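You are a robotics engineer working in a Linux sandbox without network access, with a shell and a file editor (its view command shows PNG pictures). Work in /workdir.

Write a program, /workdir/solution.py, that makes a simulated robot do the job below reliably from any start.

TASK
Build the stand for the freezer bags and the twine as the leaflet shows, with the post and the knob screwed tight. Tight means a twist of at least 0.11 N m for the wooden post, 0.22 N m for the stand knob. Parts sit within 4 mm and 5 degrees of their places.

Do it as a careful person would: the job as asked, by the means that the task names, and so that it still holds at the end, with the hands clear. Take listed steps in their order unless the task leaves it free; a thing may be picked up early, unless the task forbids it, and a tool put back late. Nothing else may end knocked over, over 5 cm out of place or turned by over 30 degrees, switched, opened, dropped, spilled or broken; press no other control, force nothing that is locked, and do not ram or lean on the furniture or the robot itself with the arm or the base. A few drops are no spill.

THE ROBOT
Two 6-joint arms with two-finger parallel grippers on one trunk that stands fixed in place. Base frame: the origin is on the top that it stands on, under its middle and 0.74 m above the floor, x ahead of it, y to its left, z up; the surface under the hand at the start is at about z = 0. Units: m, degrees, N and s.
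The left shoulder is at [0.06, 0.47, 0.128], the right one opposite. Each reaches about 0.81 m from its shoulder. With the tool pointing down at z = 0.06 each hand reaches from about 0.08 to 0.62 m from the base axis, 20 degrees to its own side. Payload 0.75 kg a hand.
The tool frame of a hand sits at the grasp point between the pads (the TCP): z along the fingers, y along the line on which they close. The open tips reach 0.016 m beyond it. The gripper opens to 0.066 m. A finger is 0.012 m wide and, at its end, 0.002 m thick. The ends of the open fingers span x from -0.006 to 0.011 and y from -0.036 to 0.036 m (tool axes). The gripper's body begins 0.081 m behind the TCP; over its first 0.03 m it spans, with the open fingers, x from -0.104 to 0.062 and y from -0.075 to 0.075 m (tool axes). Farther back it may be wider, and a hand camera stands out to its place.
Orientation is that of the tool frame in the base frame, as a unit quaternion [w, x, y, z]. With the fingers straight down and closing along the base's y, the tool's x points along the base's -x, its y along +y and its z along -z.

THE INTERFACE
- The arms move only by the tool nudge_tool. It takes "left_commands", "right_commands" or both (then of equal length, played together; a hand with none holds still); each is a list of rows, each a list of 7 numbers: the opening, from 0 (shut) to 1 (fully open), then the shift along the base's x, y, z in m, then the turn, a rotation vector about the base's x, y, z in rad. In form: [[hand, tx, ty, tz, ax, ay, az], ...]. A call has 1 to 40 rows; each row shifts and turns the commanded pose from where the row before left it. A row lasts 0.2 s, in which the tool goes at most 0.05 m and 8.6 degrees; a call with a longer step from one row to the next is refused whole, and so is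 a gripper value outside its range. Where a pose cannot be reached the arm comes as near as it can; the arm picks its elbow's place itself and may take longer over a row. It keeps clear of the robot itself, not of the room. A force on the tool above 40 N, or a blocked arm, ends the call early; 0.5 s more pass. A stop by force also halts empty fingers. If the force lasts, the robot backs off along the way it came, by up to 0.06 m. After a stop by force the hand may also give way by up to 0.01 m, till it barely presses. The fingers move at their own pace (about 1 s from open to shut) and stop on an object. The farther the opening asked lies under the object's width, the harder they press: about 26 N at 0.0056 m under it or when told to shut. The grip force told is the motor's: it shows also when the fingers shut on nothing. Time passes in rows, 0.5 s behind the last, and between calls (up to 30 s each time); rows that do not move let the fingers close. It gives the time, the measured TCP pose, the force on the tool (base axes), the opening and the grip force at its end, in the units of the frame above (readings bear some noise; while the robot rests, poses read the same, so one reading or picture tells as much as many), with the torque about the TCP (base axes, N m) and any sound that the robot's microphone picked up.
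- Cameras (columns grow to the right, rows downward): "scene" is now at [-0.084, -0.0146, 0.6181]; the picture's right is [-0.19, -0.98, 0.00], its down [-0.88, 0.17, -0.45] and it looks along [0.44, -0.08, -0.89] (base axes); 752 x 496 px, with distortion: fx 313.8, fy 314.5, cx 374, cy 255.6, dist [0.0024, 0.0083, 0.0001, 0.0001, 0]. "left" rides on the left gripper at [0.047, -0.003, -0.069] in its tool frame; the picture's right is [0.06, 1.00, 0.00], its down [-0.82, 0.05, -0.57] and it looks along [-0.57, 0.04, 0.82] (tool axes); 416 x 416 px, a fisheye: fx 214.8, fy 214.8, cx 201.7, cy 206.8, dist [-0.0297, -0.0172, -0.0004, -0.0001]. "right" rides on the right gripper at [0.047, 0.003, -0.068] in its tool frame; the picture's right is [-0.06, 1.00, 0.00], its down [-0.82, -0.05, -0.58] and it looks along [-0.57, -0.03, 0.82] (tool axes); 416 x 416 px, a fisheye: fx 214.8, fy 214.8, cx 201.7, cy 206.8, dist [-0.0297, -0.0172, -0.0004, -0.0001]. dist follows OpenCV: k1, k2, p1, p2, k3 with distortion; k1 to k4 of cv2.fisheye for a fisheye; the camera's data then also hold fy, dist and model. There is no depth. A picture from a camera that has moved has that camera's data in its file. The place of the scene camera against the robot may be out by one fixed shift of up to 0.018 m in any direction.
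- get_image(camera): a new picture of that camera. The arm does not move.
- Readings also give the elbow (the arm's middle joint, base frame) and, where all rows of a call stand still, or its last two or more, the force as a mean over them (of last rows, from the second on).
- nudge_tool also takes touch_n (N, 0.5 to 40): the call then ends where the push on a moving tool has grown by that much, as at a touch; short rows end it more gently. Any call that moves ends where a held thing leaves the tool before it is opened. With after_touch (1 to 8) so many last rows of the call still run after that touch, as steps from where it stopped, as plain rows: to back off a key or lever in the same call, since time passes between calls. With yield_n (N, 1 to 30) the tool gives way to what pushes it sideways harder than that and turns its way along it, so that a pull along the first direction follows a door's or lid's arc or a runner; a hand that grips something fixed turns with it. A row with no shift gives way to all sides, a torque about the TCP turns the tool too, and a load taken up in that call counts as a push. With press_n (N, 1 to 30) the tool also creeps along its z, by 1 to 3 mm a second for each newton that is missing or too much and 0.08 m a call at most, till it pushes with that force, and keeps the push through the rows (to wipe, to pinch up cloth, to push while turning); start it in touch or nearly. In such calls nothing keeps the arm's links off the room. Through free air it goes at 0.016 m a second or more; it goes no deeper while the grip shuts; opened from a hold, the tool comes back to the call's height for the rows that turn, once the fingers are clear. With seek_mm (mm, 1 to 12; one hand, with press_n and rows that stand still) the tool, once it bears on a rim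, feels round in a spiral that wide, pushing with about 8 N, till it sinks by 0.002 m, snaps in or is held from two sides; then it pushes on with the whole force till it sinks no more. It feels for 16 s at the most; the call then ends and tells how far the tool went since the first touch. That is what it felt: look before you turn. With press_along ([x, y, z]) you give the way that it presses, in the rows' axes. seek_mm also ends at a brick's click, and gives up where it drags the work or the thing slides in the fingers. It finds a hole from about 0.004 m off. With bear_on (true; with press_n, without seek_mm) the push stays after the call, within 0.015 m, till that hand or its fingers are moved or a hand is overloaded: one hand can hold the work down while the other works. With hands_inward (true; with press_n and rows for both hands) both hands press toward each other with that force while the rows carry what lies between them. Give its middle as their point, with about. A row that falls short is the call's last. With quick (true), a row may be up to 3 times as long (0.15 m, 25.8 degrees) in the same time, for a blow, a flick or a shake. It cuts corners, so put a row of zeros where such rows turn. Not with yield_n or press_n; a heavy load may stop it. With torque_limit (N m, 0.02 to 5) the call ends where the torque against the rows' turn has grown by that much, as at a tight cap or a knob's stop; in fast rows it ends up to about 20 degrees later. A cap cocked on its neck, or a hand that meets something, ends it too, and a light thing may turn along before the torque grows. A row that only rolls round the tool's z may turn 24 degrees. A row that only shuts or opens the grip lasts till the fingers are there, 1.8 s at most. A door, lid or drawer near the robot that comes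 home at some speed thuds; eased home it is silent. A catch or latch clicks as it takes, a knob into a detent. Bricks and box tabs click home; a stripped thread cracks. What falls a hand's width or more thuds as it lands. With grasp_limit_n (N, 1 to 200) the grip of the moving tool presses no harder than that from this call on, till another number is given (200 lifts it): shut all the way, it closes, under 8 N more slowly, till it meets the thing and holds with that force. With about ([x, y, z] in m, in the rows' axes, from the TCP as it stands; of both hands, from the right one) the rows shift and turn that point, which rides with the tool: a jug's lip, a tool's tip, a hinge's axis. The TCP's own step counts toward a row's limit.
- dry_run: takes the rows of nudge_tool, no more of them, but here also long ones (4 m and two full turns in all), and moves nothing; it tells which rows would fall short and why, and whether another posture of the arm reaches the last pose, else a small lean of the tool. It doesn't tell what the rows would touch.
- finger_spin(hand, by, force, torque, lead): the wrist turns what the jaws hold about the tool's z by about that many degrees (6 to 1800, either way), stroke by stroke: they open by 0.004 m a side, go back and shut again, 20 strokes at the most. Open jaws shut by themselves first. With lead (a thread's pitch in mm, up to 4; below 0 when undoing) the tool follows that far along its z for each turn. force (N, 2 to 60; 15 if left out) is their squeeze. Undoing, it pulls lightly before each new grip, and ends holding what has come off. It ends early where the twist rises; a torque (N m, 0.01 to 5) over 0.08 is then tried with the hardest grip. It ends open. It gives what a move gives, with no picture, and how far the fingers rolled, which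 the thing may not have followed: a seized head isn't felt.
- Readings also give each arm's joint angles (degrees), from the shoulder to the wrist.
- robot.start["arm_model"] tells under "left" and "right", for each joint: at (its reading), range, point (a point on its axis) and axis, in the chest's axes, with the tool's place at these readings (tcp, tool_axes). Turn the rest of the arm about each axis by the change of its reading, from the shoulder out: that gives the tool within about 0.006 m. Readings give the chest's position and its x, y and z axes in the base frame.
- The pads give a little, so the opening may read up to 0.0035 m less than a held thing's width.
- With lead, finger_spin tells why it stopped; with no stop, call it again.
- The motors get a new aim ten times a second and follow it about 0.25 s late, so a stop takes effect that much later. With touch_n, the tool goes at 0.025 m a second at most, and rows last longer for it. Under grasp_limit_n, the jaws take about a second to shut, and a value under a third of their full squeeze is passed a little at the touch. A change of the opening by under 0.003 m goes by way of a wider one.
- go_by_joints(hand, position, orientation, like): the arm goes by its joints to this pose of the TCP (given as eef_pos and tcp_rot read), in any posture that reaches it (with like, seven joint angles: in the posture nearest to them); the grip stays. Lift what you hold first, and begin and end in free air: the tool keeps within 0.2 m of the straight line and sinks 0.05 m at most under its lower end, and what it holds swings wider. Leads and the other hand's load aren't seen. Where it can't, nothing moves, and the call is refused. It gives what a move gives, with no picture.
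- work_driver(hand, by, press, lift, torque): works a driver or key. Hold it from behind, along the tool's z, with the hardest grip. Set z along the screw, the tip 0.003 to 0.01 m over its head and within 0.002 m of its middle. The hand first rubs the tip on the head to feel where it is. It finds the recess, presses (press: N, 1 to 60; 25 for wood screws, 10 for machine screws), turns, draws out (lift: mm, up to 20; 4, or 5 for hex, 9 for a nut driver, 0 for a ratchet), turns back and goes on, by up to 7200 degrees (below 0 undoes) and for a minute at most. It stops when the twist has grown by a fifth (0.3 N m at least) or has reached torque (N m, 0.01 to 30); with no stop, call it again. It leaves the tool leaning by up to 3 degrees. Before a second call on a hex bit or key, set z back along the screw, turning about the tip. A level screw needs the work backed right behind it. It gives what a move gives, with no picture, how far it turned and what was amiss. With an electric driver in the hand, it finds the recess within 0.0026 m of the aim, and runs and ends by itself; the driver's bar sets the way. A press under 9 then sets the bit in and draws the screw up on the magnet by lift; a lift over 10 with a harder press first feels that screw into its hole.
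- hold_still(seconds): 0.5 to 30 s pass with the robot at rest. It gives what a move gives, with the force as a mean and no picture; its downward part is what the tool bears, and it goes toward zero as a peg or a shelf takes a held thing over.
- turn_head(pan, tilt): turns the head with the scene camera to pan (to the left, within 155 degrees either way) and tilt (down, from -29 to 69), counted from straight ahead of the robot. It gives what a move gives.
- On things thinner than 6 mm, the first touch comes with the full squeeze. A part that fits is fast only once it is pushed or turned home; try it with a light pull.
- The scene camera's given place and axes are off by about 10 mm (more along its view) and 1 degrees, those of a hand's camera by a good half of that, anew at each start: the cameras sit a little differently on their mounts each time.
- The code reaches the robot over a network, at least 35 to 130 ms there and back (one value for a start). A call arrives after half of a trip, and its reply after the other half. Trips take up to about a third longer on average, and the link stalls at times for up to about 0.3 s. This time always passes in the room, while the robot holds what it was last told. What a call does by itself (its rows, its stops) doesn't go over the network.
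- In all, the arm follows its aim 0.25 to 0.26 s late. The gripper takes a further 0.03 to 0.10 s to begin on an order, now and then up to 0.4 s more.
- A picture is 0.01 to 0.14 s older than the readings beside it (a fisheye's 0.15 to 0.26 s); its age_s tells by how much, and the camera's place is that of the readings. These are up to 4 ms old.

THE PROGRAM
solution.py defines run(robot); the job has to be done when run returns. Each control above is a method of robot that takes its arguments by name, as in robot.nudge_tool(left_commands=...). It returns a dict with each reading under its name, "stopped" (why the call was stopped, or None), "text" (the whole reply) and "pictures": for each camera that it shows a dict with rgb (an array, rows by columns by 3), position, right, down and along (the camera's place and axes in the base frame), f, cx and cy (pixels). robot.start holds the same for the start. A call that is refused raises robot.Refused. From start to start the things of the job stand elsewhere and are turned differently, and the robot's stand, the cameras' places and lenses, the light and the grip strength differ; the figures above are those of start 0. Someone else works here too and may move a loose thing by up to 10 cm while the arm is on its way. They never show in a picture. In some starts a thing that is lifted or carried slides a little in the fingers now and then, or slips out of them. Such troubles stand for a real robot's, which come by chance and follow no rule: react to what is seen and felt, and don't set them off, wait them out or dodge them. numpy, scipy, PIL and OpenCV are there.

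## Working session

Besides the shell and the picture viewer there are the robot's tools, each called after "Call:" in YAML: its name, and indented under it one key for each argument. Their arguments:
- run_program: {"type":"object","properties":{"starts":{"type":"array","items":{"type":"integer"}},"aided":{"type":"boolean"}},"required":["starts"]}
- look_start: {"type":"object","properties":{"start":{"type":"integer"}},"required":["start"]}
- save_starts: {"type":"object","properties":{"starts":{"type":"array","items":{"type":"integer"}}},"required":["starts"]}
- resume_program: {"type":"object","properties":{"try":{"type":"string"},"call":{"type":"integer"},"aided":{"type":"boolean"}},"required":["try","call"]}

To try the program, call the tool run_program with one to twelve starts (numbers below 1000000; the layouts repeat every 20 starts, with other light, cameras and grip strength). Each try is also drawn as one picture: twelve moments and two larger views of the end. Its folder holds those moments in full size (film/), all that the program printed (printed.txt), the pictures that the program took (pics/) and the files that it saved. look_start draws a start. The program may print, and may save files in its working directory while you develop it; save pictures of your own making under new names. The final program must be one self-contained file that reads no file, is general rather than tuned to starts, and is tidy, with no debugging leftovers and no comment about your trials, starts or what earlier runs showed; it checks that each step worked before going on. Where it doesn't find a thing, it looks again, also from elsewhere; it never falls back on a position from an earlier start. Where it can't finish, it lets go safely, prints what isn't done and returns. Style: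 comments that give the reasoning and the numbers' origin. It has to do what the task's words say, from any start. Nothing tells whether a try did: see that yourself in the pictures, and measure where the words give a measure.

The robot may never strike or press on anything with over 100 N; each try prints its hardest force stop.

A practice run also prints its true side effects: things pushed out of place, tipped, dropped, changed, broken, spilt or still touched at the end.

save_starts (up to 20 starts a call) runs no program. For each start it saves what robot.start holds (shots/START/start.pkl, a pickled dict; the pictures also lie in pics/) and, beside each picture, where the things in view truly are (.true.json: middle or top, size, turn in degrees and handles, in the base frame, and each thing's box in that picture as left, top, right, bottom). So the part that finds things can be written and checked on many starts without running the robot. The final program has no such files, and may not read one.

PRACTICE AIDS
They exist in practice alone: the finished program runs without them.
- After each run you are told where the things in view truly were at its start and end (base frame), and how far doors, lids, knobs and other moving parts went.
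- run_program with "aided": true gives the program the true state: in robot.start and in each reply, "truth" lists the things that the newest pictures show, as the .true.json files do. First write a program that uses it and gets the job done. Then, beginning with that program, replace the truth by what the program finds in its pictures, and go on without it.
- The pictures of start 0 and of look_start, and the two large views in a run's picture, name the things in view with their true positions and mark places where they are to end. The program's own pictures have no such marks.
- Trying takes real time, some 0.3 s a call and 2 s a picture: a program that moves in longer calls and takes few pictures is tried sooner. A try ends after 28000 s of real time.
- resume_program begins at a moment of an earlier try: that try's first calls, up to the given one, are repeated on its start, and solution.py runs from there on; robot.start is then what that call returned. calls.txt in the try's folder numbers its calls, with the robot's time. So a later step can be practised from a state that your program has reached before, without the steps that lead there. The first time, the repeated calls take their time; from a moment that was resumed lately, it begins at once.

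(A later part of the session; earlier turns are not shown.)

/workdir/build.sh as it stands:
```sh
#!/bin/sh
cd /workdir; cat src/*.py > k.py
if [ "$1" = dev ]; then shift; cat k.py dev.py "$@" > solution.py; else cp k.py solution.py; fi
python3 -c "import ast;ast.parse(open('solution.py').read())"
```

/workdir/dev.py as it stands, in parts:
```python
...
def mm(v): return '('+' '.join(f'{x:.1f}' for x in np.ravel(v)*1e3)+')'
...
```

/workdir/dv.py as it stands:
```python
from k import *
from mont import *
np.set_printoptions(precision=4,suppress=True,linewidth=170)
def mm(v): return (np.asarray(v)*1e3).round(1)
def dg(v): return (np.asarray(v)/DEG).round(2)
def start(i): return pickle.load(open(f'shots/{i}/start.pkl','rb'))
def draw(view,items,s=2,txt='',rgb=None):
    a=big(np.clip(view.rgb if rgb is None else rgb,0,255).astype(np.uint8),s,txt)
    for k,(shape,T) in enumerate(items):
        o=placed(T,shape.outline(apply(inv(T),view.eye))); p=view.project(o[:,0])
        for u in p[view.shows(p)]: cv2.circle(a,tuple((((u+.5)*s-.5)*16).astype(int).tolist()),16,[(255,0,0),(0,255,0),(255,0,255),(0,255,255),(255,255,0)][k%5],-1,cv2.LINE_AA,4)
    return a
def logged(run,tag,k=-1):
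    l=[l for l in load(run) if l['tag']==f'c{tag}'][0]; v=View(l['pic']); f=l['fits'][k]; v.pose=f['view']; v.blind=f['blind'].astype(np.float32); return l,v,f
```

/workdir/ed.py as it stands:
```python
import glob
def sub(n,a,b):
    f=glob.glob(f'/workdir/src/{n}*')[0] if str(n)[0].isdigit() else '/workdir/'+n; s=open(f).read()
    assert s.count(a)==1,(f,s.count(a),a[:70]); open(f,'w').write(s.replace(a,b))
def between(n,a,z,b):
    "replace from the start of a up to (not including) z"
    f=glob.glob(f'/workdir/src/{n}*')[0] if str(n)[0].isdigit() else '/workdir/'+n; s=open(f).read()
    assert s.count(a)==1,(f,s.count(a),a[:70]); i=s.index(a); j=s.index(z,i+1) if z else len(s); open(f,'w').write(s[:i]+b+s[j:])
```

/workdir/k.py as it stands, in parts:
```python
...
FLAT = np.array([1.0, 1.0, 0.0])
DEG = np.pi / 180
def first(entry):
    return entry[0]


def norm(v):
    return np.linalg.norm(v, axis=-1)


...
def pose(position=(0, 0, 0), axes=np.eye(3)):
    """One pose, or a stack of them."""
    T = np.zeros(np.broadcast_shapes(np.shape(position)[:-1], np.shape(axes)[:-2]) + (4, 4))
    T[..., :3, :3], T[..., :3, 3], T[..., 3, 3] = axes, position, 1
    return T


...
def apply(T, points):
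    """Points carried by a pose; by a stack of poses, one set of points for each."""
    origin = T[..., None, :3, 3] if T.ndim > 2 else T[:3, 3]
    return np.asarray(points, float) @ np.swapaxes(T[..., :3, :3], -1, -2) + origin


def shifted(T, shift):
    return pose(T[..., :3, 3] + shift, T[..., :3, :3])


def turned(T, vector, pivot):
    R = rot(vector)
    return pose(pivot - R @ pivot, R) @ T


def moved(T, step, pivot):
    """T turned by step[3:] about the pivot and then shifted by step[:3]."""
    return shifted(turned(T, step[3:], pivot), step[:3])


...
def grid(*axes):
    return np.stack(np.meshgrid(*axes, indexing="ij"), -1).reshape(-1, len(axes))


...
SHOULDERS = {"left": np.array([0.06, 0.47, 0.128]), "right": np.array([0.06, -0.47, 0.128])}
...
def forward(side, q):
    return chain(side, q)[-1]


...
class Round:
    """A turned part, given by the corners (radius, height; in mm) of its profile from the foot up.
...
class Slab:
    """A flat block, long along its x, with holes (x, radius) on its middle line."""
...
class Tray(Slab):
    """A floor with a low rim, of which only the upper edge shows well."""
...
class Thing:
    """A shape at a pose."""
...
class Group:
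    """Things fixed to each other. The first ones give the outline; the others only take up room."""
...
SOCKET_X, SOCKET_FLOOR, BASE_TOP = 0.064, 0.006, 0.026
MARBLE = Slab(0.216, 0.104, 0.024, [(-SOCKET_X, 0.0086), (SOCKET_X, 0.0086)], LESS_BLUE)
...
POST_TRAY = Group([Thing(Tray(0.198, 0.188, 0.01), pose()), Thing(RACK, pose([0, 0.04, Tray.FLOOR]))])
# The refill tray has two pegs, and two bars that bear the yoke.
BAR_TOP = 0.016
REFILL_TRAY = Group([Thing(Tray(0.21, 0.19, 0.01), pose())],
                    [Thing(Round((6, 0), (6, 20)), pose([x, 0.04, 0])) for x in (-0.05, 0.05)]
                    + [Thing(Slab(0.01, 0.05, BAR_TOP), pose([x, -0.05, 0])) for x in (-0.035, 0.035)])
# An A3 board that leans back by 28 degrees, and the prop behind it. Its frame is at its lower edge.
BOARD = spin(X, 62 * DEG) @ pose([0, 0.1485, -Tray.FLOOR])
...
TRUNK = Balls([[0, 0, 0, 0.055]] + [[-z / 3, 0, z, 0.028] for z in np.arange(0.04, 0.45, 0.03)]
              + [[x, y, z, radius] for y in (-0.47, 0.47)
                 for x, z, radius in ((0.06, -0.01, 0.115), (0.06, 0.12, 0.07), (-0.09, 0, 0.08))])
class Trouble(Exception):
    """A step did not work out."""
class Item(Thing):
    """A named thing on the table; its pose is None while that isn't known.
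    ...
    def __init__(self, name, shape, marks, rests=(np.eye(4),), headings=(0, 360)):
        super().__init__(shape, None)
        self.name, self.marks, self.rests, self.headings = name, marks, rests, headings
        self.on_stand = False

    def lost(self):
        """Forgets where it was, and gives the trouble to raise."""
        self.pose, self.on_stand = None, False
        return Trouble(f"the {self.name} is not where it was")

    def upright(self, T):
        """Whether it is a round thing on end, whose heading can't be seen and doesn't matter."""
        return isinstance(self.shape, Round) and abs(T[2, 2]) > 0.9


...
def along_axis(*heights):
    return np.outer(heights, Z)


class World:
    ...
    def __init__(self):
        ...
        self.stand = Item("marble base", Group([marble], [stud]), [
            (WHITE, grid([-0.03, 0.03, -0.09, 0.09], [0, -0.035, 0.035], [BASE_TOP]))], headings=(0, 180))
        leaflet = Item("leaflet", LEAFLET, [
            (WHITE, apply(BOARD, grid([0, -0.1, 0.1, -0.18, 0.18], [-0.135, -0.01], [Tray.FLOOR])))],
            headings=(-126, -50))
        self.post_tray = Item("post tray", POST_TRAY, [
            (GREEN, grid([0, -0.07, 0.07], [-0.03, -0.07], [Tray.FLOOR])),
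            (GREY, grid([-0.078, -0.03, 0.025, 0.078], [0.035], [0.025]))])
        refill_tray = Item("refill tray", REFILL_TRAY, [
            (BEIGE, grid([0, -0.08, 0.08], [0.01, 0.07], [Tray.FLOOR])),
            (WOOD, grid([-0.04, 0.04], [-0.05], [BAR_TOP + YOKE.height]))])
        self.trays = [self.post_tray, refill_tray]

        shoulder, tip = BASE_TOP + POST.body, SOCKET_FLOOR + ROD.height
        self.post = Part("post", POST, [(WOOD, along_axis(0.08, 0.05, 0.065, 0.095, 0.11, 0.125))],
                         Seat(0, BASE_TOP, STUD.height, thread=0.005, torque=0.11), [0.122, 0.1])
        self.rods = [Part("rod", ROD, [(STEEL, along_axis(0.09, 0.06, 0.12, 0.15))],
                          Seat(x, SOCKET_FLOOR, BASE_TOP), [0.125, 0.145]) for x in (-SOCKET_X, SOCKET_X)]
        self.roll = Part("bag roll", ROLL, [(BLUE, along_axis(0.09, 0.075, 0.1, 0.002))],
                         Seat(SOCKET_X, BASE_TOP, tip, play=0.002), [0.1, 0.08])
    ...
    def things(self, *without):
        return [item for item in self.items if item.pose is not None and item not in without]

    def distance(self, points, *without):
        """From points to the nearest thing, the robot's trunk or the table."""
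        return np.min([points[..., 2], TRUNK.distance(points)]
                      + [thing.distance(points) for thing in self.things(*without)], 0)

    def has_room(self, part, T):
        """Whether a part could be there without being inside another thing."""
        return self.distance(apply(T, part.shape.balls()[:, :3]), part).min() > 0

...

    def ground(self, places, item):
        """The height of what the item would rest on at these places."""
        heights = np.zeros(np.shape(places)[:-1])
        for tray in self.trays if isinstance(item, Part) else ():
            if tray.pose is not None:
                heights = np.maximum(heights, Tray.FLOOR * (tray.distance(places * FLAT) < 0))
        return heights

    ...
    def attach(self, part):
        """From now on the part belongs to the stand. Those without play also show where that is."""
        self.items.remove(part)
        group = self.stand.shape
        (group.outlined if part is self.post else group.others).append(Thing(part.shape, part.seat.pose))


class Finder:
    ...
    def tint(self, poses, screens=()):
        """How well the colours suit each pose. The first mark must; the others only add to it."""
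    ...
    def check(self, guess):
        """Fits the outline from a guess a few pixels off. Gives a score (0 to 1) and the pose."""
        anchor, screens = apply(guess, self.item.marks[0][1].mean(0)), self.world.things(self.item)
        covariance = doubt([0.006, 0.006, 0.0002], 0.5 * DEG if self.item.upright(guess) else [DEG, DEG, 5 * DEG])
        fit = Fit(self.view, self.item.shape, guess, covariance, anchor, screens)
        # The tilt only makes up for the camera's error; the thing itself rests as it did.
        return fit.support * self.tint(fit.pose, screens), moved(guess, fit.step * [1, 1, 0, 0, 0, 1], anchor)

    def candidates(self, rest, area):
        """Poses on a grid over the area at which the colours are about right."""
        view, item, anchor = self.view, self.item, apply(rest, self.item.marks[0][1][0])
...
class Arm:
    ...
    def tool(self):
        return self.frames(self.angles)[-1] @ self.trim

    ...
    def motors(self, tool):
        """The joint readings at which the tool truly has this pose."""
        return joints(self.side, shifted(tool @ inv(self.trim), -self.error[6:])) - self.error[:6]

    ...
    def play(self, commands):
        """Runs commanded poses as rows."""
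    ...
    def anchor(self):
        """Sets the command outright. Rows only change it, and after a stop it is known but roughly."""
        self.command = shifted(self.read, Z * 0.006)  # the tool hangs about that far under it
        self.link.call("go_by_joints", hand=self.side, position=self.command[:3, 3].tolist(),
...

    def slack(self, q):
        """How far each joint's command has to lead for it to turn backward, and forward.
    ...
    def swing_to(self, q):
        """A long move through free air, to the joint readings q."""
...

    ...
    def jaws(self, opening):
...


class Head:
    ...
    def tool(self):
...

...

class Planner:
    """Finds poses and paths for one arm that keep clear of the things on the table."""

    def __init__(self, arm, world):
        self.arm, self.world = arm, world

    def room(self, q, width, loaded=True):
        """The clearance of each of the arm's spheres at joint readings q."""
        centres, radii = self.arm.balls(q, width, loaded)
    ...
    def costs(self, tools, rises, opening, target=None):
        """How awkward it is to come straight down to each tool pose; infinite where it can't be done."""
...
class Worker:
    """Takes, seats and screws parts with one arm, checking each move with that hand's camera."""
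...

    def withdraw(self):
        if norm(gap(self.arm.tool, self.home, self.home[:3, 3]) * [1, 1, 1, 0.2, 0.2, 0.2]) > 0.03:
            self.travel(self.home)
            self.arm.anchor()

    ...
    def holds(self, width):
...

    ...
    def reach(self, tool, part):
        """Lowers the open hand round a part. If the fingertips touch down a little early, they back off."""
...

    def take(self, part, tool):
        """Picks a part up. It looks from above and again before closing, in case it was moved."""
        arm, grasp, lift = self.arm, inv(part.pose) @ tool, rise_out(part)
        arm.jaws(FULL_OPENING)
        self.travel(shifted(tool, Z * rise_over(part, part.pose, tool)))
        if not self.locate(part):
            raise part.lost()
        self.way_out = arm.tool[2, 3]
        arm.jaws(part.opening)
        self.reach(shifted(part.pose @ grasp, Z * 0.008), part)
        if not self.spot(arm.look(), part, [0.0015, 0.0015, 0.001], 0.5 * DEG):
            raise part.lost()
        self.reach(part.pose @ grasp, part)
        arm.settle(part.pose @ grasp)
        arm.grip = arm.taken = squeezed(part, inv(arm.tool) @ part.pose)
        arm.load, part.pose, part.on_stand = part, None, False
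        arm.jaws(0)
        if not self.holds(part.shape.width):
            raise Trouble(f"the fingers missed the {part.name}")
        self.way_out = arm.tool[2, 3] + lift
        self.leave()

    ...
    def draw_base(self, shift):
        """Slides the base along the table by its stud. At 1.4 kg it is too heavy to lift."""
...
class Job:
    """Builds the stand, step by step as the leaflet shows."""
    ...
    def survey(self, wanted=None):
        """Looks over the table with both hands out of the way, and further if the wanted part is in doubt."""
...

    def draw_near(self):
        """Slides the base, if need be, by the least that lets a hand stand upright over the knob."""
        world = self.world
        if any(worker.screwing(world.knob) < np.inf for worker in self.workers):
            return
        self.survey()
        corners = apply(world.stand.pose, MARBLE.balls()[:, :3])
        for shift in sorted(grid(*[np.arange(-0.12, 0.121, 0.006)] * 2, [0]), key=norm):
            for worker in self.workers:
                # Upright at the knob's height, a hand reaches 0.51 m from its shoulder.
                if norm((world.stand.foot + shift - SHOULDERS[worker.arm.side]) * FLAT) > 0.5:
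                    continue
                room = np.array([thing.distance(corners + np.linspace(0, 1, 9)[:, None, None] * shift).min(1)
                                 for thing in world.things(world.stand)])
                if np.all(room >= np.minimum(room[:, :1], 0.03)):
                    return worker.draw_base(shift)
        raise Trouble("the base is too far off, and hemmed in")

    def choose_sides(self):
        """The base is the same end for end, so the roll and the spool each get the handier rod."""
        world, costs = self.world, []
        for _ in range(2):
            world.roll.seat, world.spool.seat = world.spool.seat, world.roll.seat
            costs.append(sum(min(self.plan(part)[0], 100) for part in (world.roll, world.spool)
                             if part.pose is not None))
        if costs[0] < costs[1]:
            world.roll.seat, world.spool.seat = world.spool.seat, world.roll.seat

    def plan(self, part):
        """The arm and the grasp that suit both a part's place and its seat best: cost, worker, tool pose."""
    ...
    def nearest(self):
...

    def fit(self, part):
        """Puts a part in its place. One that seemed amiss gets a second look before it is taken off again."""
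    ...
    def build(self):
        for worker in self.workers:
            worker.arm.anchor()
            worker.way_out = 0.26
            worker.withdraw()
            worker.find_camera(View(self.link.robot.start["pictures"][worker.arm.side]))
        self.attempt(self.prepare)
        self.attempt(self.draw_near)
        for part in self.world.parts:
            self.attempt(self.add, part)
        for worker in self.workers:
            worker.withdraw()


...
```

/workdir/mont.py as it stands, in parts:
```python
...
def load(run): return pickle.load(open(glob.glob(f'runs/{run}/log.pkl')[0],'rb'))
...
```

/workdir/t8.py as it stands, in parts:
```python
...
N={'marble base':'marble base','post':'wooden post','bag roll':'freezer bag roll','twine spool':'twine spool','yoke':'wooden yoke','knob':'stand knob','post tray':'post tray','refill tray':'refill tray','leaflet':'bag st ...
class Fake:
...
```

```bash
cd /workdir && cat > e1.py <<'EOF'
from ed import *
# --- world
sub(30,'''# The refill tray has two pegs, and two bars that bear the yoke.
BAR_TOP = 0.016
REFILL_TRAY = Group([Thing(Tray(0.21, 0.19, 0.01), pose())],
                    [Thing(Round((6, 0), (6, 20)), pose([x, 0.04, 0])) for x in (-0.05, 0.05)]
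                    + [Thing(Slab(0.01, 0.05, BAR_TOP), pose([x, -0.05, 0])) for x in (-0.035, 0.035)])
''','''# The refill tray has two pegs, 43 mm from its rim, and two bars that bear the yoke.
PEG, PEG_PLACES, PEG_GAP, BAR_TOP = Round((6, 0), (6, 20)), grid([-0.05, 0.05], [0.04], [0]), 0.043, 0.016
REFILL_TRAY = Group([Thing(Tray(0.21, 0.19, 0.01), pose())],
                    [Thing(PEG, pose(place)) for place in PEG_PLACES]
                    + [Thing(Slab(0.01, 0.05, BAR_TOP), pose([x, -0.05, 0])) for x in (-0.035, 0.035)])
''')
sub(40,'''        self.on_stand = False

    def lost(self):
        """Forgets where it was, and gives the trouble to raise."""
''','''        self.on_stand = False
        self.misses = []  # places at which a close look did not find it

    def lost(self):
        """Forgets where it was, and gives the trouble to raise."""
        self.misses.append(self.foot)
''')
sub(40,'''        refill_tray = Item("refill tray"''','''        self.refill_tray = Item("refill tray"''')
sub(40,"self.trays = [self.post_tray, refill_tray]","self.trays = [self.post_tray, self.refill_tray]")
between(40,'''    def distance(self, points, *without):''','''    def has_room''','''    def crowding(self, points, *without):
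        """From points to the nearest thing or the robot's trunk."""
        return np.min([thing.distance(points) for thing in [TRUNK, *self.things(*without)]], 0)

    def distance(self, points, *without):
        """The same, or to the table if that is nearer."""
        return np.minimum(self.crowding(points, *without), points[..., 2])

''')
sub(40,'''    def ground(self, places, item):''','''    def unjamming(self, part):
        """If a part stands jammed between a peg and the tray's rim: the two ways out, the shorter first."""
        tray = self.refill_tray.pose
        if tray is None or part.shape.width < PEG_GAP or not part.upright(part.pose):
            return []
        place = apply(inv(tray), part.foot) * FLAT
        off_peg = min(place - PEG_PLACES, key=norm)
        along, across = np.argsort(np.abs(off_peg[:2]))
        jammed = 0.015 < off_peg[across] * np.sign(place[across]) < PEG_GAP and abs(off_peg[along]) < 0.025
        return [tray[:3, along] * np.copysign(1, off_peg[along]) * sign for sign in (1, -1) if jammed]

    def ground(self, places, item):''')
sub(40,'''        # The tilt only makes up for the camera's error; the thing itself rests as it did.
        return fit.support * self.tint(fit.pose, screens), moved(guess, fit.step * [1, 1, 0, 0, 0, 1], anchor)
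''','''        # The tilt only makes up for the camera's error; the thing itself rests as it did.
        T = moved(guess, fit.step * [1, 1, 0, 0, 0, 1], anchor)
        misses = sum(norm(place - T[:3, 3]) < 0.015 for place in self.item.misses)
        return fit.support * self.tint(fit.pose, screens) * 0.75**misses, T
''')
# --- skills
sub(70,'''    def take(self, part, tool):
        """Picks a part up. It looks from above and again before closing, in case it was moved."""
''','''    def prise(self, ways):
        """Frees a jammed load by tipping it over the edge of its foot, to the first of the ways with room.

        A straight pull would lift the light tray; this way the foot pins it down. The side of the
        load is over the rim at 15 degrees, and lags the hand by 6 more."""
        arm, shape, T = self.arm, self.arm.load.shape, self.arm.tool @ self.arm.grip
        for way in ways:
            tools = np.array([turned(arm.tool, np.cross(Z, way) * angle * DEG, T[:3, 3] + way * shape.radius)
                              for angle in range(0, 30, 2)])
            upper = apply(tools[-1] @ arm.grip, along_axis(0.6, 0.8, 1) * shape.height)
            if self.world.crowding(upper).min() > shape.radius and self.planner.costs(tools, 0.04, arm.width).max() < 20:
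                # Aimed 10 mm lower, the hand presses with about 12 N.
                sunk = shifted(tools, -along_axis(*np.minimum(0.004 * np.arange(len(tools)), 0.01)))
                return arm.play([forward(arm.side, q + np.mean(arm.slack(q), 0)) for q in arm.motors(sunk)])

    def take(self, part, tool):
        """Picks a part up. It looks from above and again before closing, in case it was moved."""
''')
sub(70,'''        arm.load, part.pose, part.on_stand = part, None, False
        arm.jaws(0)
        if not self.holds(part.shape.width):
            raise Trouble(f"the fingers missed the {part.name}")
        self.way_out = arm.tool[2, 3] + lift
''','''        ways = self.world.unjamming(part)
        arm.load, part.pose, part.on_stand = part, None, False
        arm.jaws(0)
        if not self.holds(part.shape.width):
            raise Trouble(f"the fingers missed the {part.name}")
        self.prise(ways)
        self.way_out = arm.tool[2, 3] + lift
''')
sub(70,'''    def withdraw(self):''','''    def wake(self):
        """Raises the hand over all parts before they are known. The shoulder alone does it, at any reach."""
        arm = self.arm
        arm.anchor()
        place = arm.tool[:3, 3]
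        lift = max(self.home[2, 3] - place[2], 0) / norm(place - SHOULDERS[arm.side])
        arm.swing_to(arm.angles - [0, lift, 0, 0, 0, 0])

    def withdraw(self):''')
sub(80,'''            worker.arm.anchor()
            worker.way_out = 0.26
''','''            worker.wake()
''')
between(80,'''    def draw_near(self):''','''    def choose_sides''','''    def draw_near(self):
        """Slides the base to where both hands reach it well, if that gains enough and there is room."""
        world, stand = self.world, self.world.stand
        self.survey()
        shifts = grid(*[np.linspace(-0.15, 0.15, 51)] * 2, [0])
        places = apply(shifted(stand.pose, shifts), np.outer([0, -SOCKET_X, SOCKET_X], X))
        reaches = norm((places[:, :, None] - list(SHOULDERS.values())) * FLAT)
        # Upright on the knob, a hand reaches 0.51 m from its shoulder; one of the two has to.
        # Leaned by 30 degrees, so that its camera still shows the socket, it brings a rod 0.63 m far.
        strain = 5 * np.maximum(reaches[:, 0].min(1) - 0.495, 0) + np.maximum(reaches.max((1, 2)) - 0.615, 0)
        needed = strain[norm(shifts).argmin()] - 0.02
        marble = apply(stand.pose, grid(np.linspace(-1, 1, 13) * MARBLE.length / 2,
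                                        np.linspace(-1, 1, 7) * MARBLE.width / 2, [0.008]))
        order = np.argsort(strain + 0.15 * norm(shifts))
        for shift in shifts[order[strain[order] < needed]]:
            way = marble + np.linspace(0, 1, 9)[:, None, None] * shift
            room = np.array([thing.distance(way).min(1) for thing in [TRUNK, *world.things(stand)]])
            if np.all(room >= np.minimum(room[:, :1], 0.018)):
                return self.nearest().draw_base(shift)

''')
EOF
python3 e1.py && ./build.sh dev && cat > t23.py <<'EOF'
from t8 import *
WW=pickle.load(open('v/worlds.pkl','rb'))
for f in fs:
    l=load(f[5:])[0]; J=Job(Fake(l)); W=J.world; t0=time.time()
    for i,T in zip(W.items,WW[f[-2:]]): i.pose=T
    J.survey=lambda:None; S=[None]
    def d(): 
        r=norm((apply(W.stand.pose,np.outer([0,-SOCKET_X,SOCKET_X],X))[:,None]-list(SHOULDERS.values()))*FLAT); return f'{r[0].min():.3f} {r.max(0).round(3)}'
    def db(s,shift): S[0]=shift; W.stand.pose=shifted(W.stand.pose,shift)
    Worker.draw_base=db; a=d(); J.draw_near(); t1=time.time()-t0; out=[]
    for p in W.parts[:5]:
        if p is W.roll: J.choose_sides()
        c,w,t=J.plan(p); out.append(f'{w.arm.side[0]}{c:.0f}/{np.arccos(-t[2,2]):.1f}'); W.attach(p)
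    print(f[-2:],a,S[0] is not None and (mm(S[0])[:2],d()),*out,f'{t1:.1f}s')
EOF
python3 t23.py
```

```text
21 0.549 [0.608 0.612] (array([-84., -12.]), '0.493 [0.586 0.554]') l11/0.5 l11/0.6 l11/0.6 r11/0.3 l16/1.1 0.0s
22 0.433 [0.573 0.487] False l10/0.3 l11/0.6 l11/0.3 r11/0.3 r11/0.3 0.0s
23 0.502 [0.566 0.572] (array([-6.,  6.]), '0.494 [0.558 0.575]') l10/0.0 l12/0.3 l10/0.0 l13/0.8 r11/0.3 0.0s
24 0.450 [0.664 0.507] (array([-12.,  48.]), '0.486 [0.615 0.545]') l11/0.3 l14/0.8 l11/0.0 l11/0.3 r11/0.3 0.0s
25 0.509 [0.599 0.57 ] (array([-12., -12.]), '0.493 [0.606 0.553]') l11/0.6 l11/0.6 l11/0.6 r11/0.3 r17/1.0 0.0s
26 0.454 [0.511 0.575] False l9/0.0 l11/0.6 l10/0.0 l13/0.8 r11/0.3 0.0s
27 0.474 [0.5   0.596] False l9/0.0 l10/0.0 l11/0.0 l12/0.6 r11/0.5 0.0s
28 0.451 [0.513 0.578] False l9/0.0 l11/0.3 l10/0.0 r11/0.3 l12/0.6 0.0s
29 0.470 [0.637 0.528] (array([ 0., 24.]), '0.491 [0.615 0.549]') l11/0.3 l13/0.8 l11/0.3 r11/0.3 r16/1.1 0.0s
30 0.459 [0.518 0.568] False l9/0.0 l11/0.3 l10/0.0 l12/0.6 r11/0.3 0.0s
31 0.434 [0.494 0.587] False l9/0.0 l11/0.0 l10/0.0 r12/0.6 l12/0.6 0.0s
32 0.455 [0.466 0.575] False l9/0.0 l10/0.0 l10/0.0 l11/0.3 r11/0.3 0.0s
33 0.501 [0.535 0.584] (array([-6.,  6.]), '0.493 [0.528 0.587]') l10/0.0 l11/0.6 l10/0.0 l14/0.8 r11/0.3 0.0s
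34 0.432 [0.481 0.568] False l9/0.0 l10/0.0 l10/0.0 r12/0.6 l11/0.3 0.0s
35 0.452 [0.609 0.514] False l11/0.5 l12/0.6 l11/0.6 r12/0.3 r11/0.3 0.0s
36 0.480 [0.542 0.535] False l10/0.3 l11/0.6 l11/0.3 r16/1.0 r11/0.3 0.0s
37 0.485 [0.49 0.61] False l10/0.0 l10/0.0 l10/0.0 r11/0.3 l11/0.5 0.0s
38 0.477 [0.663 0.526] (array([-54.,  30.]), '0.477 [0.614 0.53 ]') l10/0.3 l14/0.6 l10/0.0 r11/0.3 l11/0.5 0.0s
39 0.495 [0.504 0.538] False l10/0.0 l11/0.0 l11/0.0 r11/0.3 l13/0.8 0.0s
46 0.454 [0.511 0.575] False l9/0.0 l11/0.6 l10/0.0 l13/0.8 r11/0.3 0.0s
```

```bash
cd /workdir && cat > e1.py <<'EOF'
from ed import *
between(80,'''    def draw_near(self):''','''    def choose_sides''','''    def draw_near(self):
        """Slides the base to where the hands reach it well, if that gains 13 mm or more and there is room."""
        world, stand = self.world, self.world.stand
        self.survey()
        shifts = grid(*[np.linspace(-0.15, 0.15, 51)] * 2, [0])
        strains = strain(shifted(stand.pose, shifts))
        order = np.argsort(strains + 0.15 * norm(shifts))
        marble = apply(stand.pose, grid(np.linspace(-1, 1, 13) * MARBLE.length / 2,
                                        np.linspace(-1, 1, 7) * MARBLE.width / 2, [0.008]))
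        for shift in shifts[order[strains[order] < strain(stand.pose, 0.013)]]:
            way = marble + np.linspace(0, 1, 9)[:, None, None] * shift
            room = np.array([thing.distance(way).min(1) for thing in [TRUNK, *world.things(stand)]])
            if np.all(room >= np.minimum(room[:, :1], 0.018)):
                return self.nearest().draw_base(shift)

''')
sub(60,'''class Planner:''','''def strain(base, spare=0.0):
    """By how much the base, at each of these poses, is too far off for easy work.

    Upright on the knob, a hand reaches 0.51 m from its shoulder, and one of the two has to.
    Leaned only so far that its camera still shows the socket, it brings a rod 0.63 m."""
    places = apply(base, np.outer([0, -SOCKET_X, SOCKET_X], X))
    reaches = norm((places[..., None, :] - list(SHOULDERS.values())) * FLAT) - spare
    return 5 * np.maximum(reaches[..., 0, :].min(-1) - 0.495, 0) + np.maximum(reaches.max((-1, -2)) - 0.615, 0)


class Planner:''')
EOF
python3 e1.py && ./build.sh dev && python3 t23.py | cut -c1-75 | grep array
```

```text
21 0.549 [0.608 0.612] (array([-84., -12.]), '0.493 [0.586 0.554]') l11/0.5
24 0.450 [0.664 0.507] (array([-12.,  48.]), '0.486 [0.615 0.545]') l11/0.3
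25 0.509 [0.599 0.57 ] (array([-12., -12.]), '0.493 [0.606 0.553]') l11/0.6
29 0.470 [0.637 0.528] (array([ 0., 24.]), '0.491 [0.615 0.549]') l11/0.3 l
38 0.477 [0.663 0.526] (array([-54.,  30.]), '0.477 [0.614 0.53 ]') l10/0.3
```

Call:
run_program:
  starts: [40,44,45,26,56,57,58,59]
  aided: true

```text
start 40: the program ran to its end; ended at 111 s after 41 calls; force stops 0; side effects: none; picture: runs/031_start40/film.png
truly, at the start (base frame, m): marble base middle [0.208, -0.012, 0.02], turned -177.0 degrees; pointed rod middle [0.341, 0.272, 0.093], turned -80.0 degrees; pointed rod middle [0.351, 0.219, 0.093], turned -80.0 degrees; freezer bag roll middle [0.209, -0.163, 0.065], turned -21.0 degrees; twine spool middle [0.383, -0.13, 0.05], turned -17.0 degrees; wooden yoke middle [0.273, -0.363, 0.021], turned -96.0 degrees; wooden post middle [0.362, 0.16, 0.085], turned 100.0 degrees; stand knob middle [0.438, -0.03, 0.012], turned 102.0 degrees; post tray middle [0.312, 0.208, 0.017], turned -80.0 degrees; bag stand leaflet middle [0.591, -0.084, 0.133], turned -91.0 degrees; refill tray middle [0.322, -0.368, 0.01], turned -96.0 degrees
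truly, at the end (base frame, m): marble base middle [0.208, -0.012, 0.02], turned -177.0 degrees; pointed rod middle [0.341, 0.272, 0.093], turned -80.0 degrees; pointed rod middle [0.351, 0.219, 0.093], turned -80.0 degrees; freezer bag roll middle [0.209, -0.163, 0.065], turned -21.0 degrees; twine spool middle [0.383, -0.13, 0.05], turned -17.0 degrees; wooden yoke middle [0.273, -0.363, 0.021], turned -96.0 degrees; wooden post middle [0.362, 0.16, 0.085], turned 100.0 degrees; stand knob middle [0.438, -0.03, 0.012], turned 102.0 degrees; refill tray middle [0.322, -0.368, 0.01], turned -96.0 degrees
[17] Trying again, since the robot refused go_by_joints: it found no way there; nothing moved
[23] Trying again, since the left arm stopped: left hand out of reach, approached as far as the arm can
[29] Trying again, since the left arm stopped: left hand out of reach, approached as far as the arm can
[35] Trying again, since the left arm stopped: left hand out of reach, approached as far as the arm can
[41] Given up, since the left arm stopped: left hand out of reach, approached as far as the arm can

start 44: the program ran to its end; ended at 1099 s after 957 calls; force stops 0; side effects: none; picture: runs/031_start44/film.png
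truly, at the start (base frame, m): marble base middle [0.297, -0.087, 0.02], turned -92.0 degrees; pointed rod middle [0.335, 0.308, 0.093], turned -80.0 degrees; pointed rod middle [0.345, 0.255, 0.093], turned -80.0 degrees; freezer bag roll middle [0.178, 0.046, 0.065], turned -14.0 degrees; twine spool middle [0.404, -0.219, 0.05], turned -145.0 degrees; wooden yoke middle [0.256, -0.387, 0.021], turned -95.0 degrees; wooden post middle [0.355, 0.196, 0.085], turned 100.0 degrees; stand knob middle [0.44, -0.097, 0.012], turned -145.0 degrees; post tray middle [0.306, 0.244, 0.017], turned -80.0 degrees; bag stand leaflet middle [0.591, -0.034, 0.133], turned -92.0 degrees; refill tray middle [0.306, -0.391, 0.01], turned -95.0 degrees
truly, at the end (base frame, m): marble base middle [0.288, -0.042, 0.02], turned -89.0 degrees; pointed rod middle [0.286, 0.022, 0.095], turned -125.0 degrees; pointed rod middle [0.289, -0.106, 0.095], turned -170.0 degrees; freezer bag roll middle [0.287, 0.023, 0.091], turned 1.0 degrees; twine spool middle [0.289, -0.105, 0.076], turned -130.0 degrees; wooden yoke middle [0.288, -0.042, 0.171], turned -89.0 degrees; wooden post middle [0.288, -0.042, 0.107], turned -4.0 degrees; stand knob middle [0.288, -0.042, 0.188], turned -157.0 degrees; refill tray middle [0.306, -0.391, 0.01], turned -95.0 degrees; post tray middle [0.306, 0.244, 0.017], turned -80.0 degrees
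[957] The stand is built.

start 45: the program ran to its end; ended at 1039 s after 881 calls; force stops 0; side effects: none; picture: runs/031_start45/film.png
truly, at the start (base frame, m): marble base middle [0.341, -0.045, 0.02], turned -143.0 degrees; pointed rod middle [0.376, 0.25, 0.093], turned -98.0 degrees; pointed rod middle [0.369, 0.197, 0.093], turned -98.0 degrees; freezer bag roll middle [0.184, -0.376, 0.065], turned 141.0 degrees; twine spool middle [0.379, -0.205, 0.05], turned 31.0 degrees; wooden yoke middle [0.285, -0.398, 0.021], turned -81.0 degrees; wooden post middle [0.361, 0.137, 0.085], turned 82.0 degrees; stand knob middle [0.294, 0.136, 0.016], turned 127.0 degrees; post tray middle [0.329, 0.198, 0.017], turned -98.0 degrees; bag stand leaflet middle [0.585, -0.095, 0.133], turned -87.0 degrees; refill tray middle [0.334, -0.39, 0.01], turned -81.0 degrees
truly, at the end (base frame, m): marble base middle [0.34, -0.044, 0.02], turned -144.0 degrees; pointed rod middle [0.392, -0.006, 0.095], turned -107.0 degrees; pointed rod middle [0.289, -0.082, 0.095], turned -152.0 degrees; freezer bag roll middle [0.289, -0.082, 0.091], turned 43.0 degrees; twine spool middle [0.392, -0.006, 0.076], turned 21.0 degrees; wooden yoke middle [0.341, -0.044, 0.171], turned 36.0 degrees; wooden post middle [0.34, -0.044, 0.107], turned -2.0 degrees; stand knob middle [0.34, -0.044, 0.188], turned 119.0 degrees; refill tray middle [0.334, -0.39, 0.01], turned -81.0 degrees; post tray middle [0.329, 0.198, 0.017], turned -98.0 degrees
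[881] The stand is built.

start 26: the program ran to its end; ended at 1141 s after 992 calls; force stops 0; side effects: none; picture: runs/031_start26/film.png
truly, at the start (base frame, m): marble base middle [0.169, 0.029, 0.02], turned 75.0 degrees; pointed rod middle [0.236, 0.328, 0.093], turned -95.0 degrees; pointed rod middle [0.231, 0.274, 0.093], turned -95.0 degrees; freezer bag roll middle [-0.073, -0.171, 0.065], turned -53.0 degrees; twine spool middle [0.237, -0.26, 0.054], turned -8.0 degrees; wooden yoke middle [0.138, -0.236, 0.021], turned -93.0 degrees; wooden post middle [0.225, 0.215, 0.085], turned 85.0 degrees; stand knob middle [0.369, 0.447, 0.012], turned 179.0 degrees; bag stand leaflet middle [0.422, -0.019, 0.133], turned -86.0 degrees; post tray middle [0.191, 0.274, 0.017], turned -95.0 degrees; refill tray middle [0.188, -0.239, 0.01], turned -93.0 degrees
truly, at the end (base frame, m): marble base middle [0.168, 0.029, 0.02], turned 74.0 degrees; pointed rod middle [0.186, 0.091, 0.095], turned -128.0 degrees; pointed rod middle [0.15, -0.032, 0.095], turned -141.0 degrees; freezer bag roll middle [0.185, 0.091, 0.091], turned -52.0 degrees; twine spool middle [0.151, -0.03, 0.076], turned 16.0 degrees; wooden yoke middle [0.169, 0.029, 0.171], turned -106.0 degrees; wooden post middle [0.168, 0.029, 0.107], turned 70.0 degrees; stand knob middle [0.168, 0.029, 0.188], turned 30.0 degrees; post tray middle [0.191, 0.274, 0.017], turned -95.0 degrees; refill tray middle [0.188, -0.239, 0.01], turned -93.0 degrees; blue dish cloth middle [0.09, -0.698, 0.019], its own corners [[0.185, -0.759, 0.004], [0.138, -0.667, 0.002], [0.053, -0.607, 0.001], [0.048, -0.808, 0.002]], 26% lying open
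[496] Trying again, since the bag roll does not sit right
[992] The stand is built.

start 56: the program ran to its end; ended at 1029 s after 905 calls; force stops 0; side effects: none; picture: runs/031_start56/film.png
truly, at the start (base frame, m): marble base middle [0.231, -0.021, 0.02], turned -144.0 degrees; pointed rod middle [0.323, 0.29, 0.093], turned -86.0 degrees; pointed rod middle [0.327, 0.237, 0.093], turned -86.0 degrees; freezer bag roll middle [0.282, -0.203, 0.07], turned -103.0 degrees; twine spool middle [0.373, -0.226, 0.05], turned -39.0 degrees; wooden yoke middle [0.206, -0.289, 0.021], turned -84.0 degrees; wooden post middle [0.332, 0.177, 0.085], turned 94.0 degrees; stand knob middle [0.326, 0.398, 0.012], turned -45.0 degrees; post tray middle [0.288, 0.23, 0.017], turned -86.0 degrees; bag stand leaflet middle [0.532, -0.108, 0.133], turned -92.0 degrees; refill tray middle [0.255, -0.284, 0.01], turned -84.0 degrees
truly, at the end (base frame, m): marble base middle [0.231, -0.021, 0.02], turned -144.0 degrees; pointed rod middle [0.283, 0.017, 0.095], turned -125.0 degrees; pointed rod middle [0.179, -0.059, 0.095], turned -154.0 degrees; freezer bag roll middle [0.179, -0.059, 0.091], turned -85.0 degrees; twine spool middle [0.282, 0.018, 0.076], turned 128.0 degrees; wooden yoke middle [0.232, -0.021, 0.171], turned -144.0 degrees; wooden post middle [0.231, -0.021, 0.107], turned -18.0 degrees; stand knob middle [0.231, -0.021, 0.188], turned 98.0 degrees; refill tray middle [0.254, -0.28, 0.01], turned -86.0 degrees; post tray middle [0.288, 0.23, 0.017], turned -86.0 degrees; blue dish cloth middle [0.19, -0.748, 0.019], its own corners [[0.285, -0.809, 0.004], [0.238, -0.716, 0.002], [0.153, -0.657, 0.001], [0.149,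 -0.858, 0.002]], 26% lying open; bag stand leaflet middle [0.532, -0.108, 0.133], turned -92.0 degrees
[905] The stand is built.

start 57: the program ran to its end; ended at 856 s after 663 calls; force stops 0; side effects: none; picture: runs/031_start57/film.png
truly, at the start (base frame, m): marble base middle [0.286, 0.041, 0.02], turned 27.0 degrees; pointed rod middle [0.35, 0.365, 0.093], turned -85.0 degrees; pointed rod middle [0.354, 0.311, 0.093], turned -85.0 degrees; freezer bag roll middle [0.376, -0.376, 0.065], turned 72.0 degrees; twine spool middle [0.16, -0.127, 0.05], turned 14.0 degrees; wooden yoke middle [0.273, -0.207, 0.021], turned -87.0 degrees; wooden post middle [0.36, 0.251, 0.085], turned 95.0 degrees; stand knob middle [0.178, 0.22, 0.012], turned 106.0 degrees; refill tray middle [0.323, -0.204, 0.01], turned -87.0 degrees; bag stand leaflet middle [0.566, 0.102, 0.133], turned -97.0 degrees; post tray middle [0.315, 0.303, 0.017], turned -85.0 degrees
truly, at the end (base frame, m): marble base middle [0.286, 0.041, 0.02], turned 27.0 degrees; pointed rod middle [0.343, 0.07, 0.095], turned -135.0 degrees; pointed rod middle [0.229, 0.012, 0.095], turned -92.0 degrees; freezer bag roll middle [0.373, -0.377, 0.024], turned -177.0 degrees; twine spool middle [0.16, -0.127, 0.05], turned 14.0 degrees; wooden yoke middle [0.273, -0.207, 0.021], turned -87.0 degrees; wooden post middle [0.286, 0.041, 0.107], turned 33.0 degrees; stand knob middle [0.178, 0.22, 0.012], turned 106.0 degrees; blue dish cloth middle [0.24, -0.698, 0.019], its own corners [[0.335, -0.759, 0.004], [0.288, -0.667, 0.002], [0.203, -0.607, 0.001], [0.198, -0.808, 0.002]], 26% lying open; red tea towel middle [0.008, -0.702, 0.018], its own corners [[0.0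, -0.803, 0.001], [-0.051, -0.69, 0.003], [-0.032, -0.603, 0.005], [0.114, -0.694, 0.001]], 21% lying open; post tray middle [0.315, 0.303, 0.017], turned -85.0 degrees; refill tray middle [0.323, -0.204, 0.01], turned -87.0 degrees; yellow napkin middle [0.335, -0.933, 0.019], its own corners [[0.428, -0.892, 0.001], [0.332, -0.854, 0.001], [0.281, -0.86, 0.001], [0.336, -1.04, 0.021]], 26% lying open
[461] Trying again, since the right arm stopped: stopped in row 10 (right hand): the held thing left the tool; the commanded pose is now the measured one
[513] Trying again, since the bag roll is not where it was
[563] Trying again, since the bag roll is not where it was
[613] Trying again, since the bag roll is not where it was
[663] Given up, since the bag roll is not where it was

start 58: the program ran to its end; ended at 1161 s after 1013 calls; force stops 0; side effects: none; picture: runs/031_start58/film.png
truly, at the start (base frame, m): marble base middle [0.322, -0.071, 0.02], turned -80.0 degrees; pointed rod middle [0.377, 0.264, 0.093], turned -80.0 degrees; pointed rod middle [0.386, 0.21, 0.093], turned -80.0 degrees; freezer bag roll middle [0.433, -0.408, 0.065], turned 82.0 degrees; twine spool middle [0.152, -0.13, 0.05], turned 137.0 degrees; wooden yoke middle [0.267, -0.361, 0.021], turned -96.0 degrees; wooden post middle [0.396, 0.151, 0.085], turned 100.0 degrees; stand knob middle [0.153, -0.018, 0.012], turned -176.0 degrees; post tray middle [0.347, 0.2, 0.017], turned -80.0 degrees; bag stand leaflet middle [0.584, -0.164, 0.133], turned -86.0 degrees; refill tray middle [0.316, -0.366, 0.01], turned -96.0 degrees
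truly, at the end (base frame, m): marble base middle [0.259, -0.046, 0.02], turned -72.0 degrees; pointed rod middle [0.239, 0.015, 0.095], turned -124.0 degrees; pointed rod middle [0.279, -0.107, 0.095], turned -154.0 degrees; freezer bag roll middle [0.279, -0.108, 0.091], turned 129.0 degrees; twine spool middle [0.238, 0.015, 0.076], turned 140.0 degrees; wooden yoke middle [0.258, -0.046, 0.171], turned -72.0 degrees; wooden post middle [0.259, -0.046, 0.107], turned 72.0 degrees; stand knob middle [0.259, -0.046, 0.188], turned 12.0 degrees; refill tray middle [0.316, -0.366, 0.01], turned -96.0 degrees; post tray middle [0.347, 0.2, 0.017], turned -80.0 degrees; bag stand leaflet middle [0.584, -0.164, 0.133], turned -86.0 degrees
[1013] The stand is built.

start 59: the program ran to its end; ended at 41 s after 28 calls; force stops 0; side effects: none; picture: runs/031_start59/film.png
truly, at the start (base frame, m): marble base middle [0.218, -0.001, 0.02], turned -159.0 degrees; pointed rod middle [0.302, 0.285, 0.093], turned -77.0 degrees; pointed rod middle [0.314, 0.232, 0.093], turned -77.0 degrees; freezer bag roll middle [0.276, -0.155, 0.065], turned 59.0 degrees; twine spool middle [0.127, -0.189, 0.05], turned -3.0 degrees; wooden yoke middle [0.211, -0.307, 0.021], turned -93.0 degrees; wooden post middle [0.328, 0.174, 0.085], turned 103.0 degrees; stand knob middle [0.284, 0.394, 0.012], turned 89.0 degrees; bag stand leaflet middle [0.505, -0.02, 0.133], turned -91.0 degrees; post tray middle [0.276, 0.219, 0.017], turned -77.0 degrees; refill tray middle [0.261, -0.31, 0.01], turned -93.0 degrees
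truly, at the end (base frame, m): marble base middle [0.218, -0.001, 0.02], turned -159.0 degrees; pointed rod middle [0.302, 0.285, 0.093], turned -77.0 degrees; pointed rod middle [0.314, 0.232, 0.093], turned -77.0 degrees; freezer bag roll middle [0.276, -0.155, 0.065], turned 59.0 degrees; twine spool middle [0.127, -0.189, 0.05], turned -3.0 degrees; wooden yoke middle [0.211, -0.307, 0.021], turned -93.0 degrees; wooden post middle [0.328, 0.174, 0.085], turned 103.0 degrees; stand knob middle [0.284, 0.394, 0.012], turned 89.0 degrees; refill tray middle [0.261, -0.31, 0.01], turned -93.0 degrees; post tray middle [0.276, 0.219, 0.017], turned -77.0 degrees; blue dish cloth middle [0.19, -0.748, 0.019], its own corners [[0.285, -0.809, 0.004], [0.238, -0.717, 0.002], [0.153, -0.657, 0.001], [0.148, -0.858, 0.002]], 26% lying open
[18] Trying again, since the base is not where it was
[22] Trying again, since the base is nowhere to be seen
[24] Trying again, since the base is nowhere to be seen
[26] Trying again, since the base is nowhere to be seen
[28] Given up, since the base is nowhere to be seen
```

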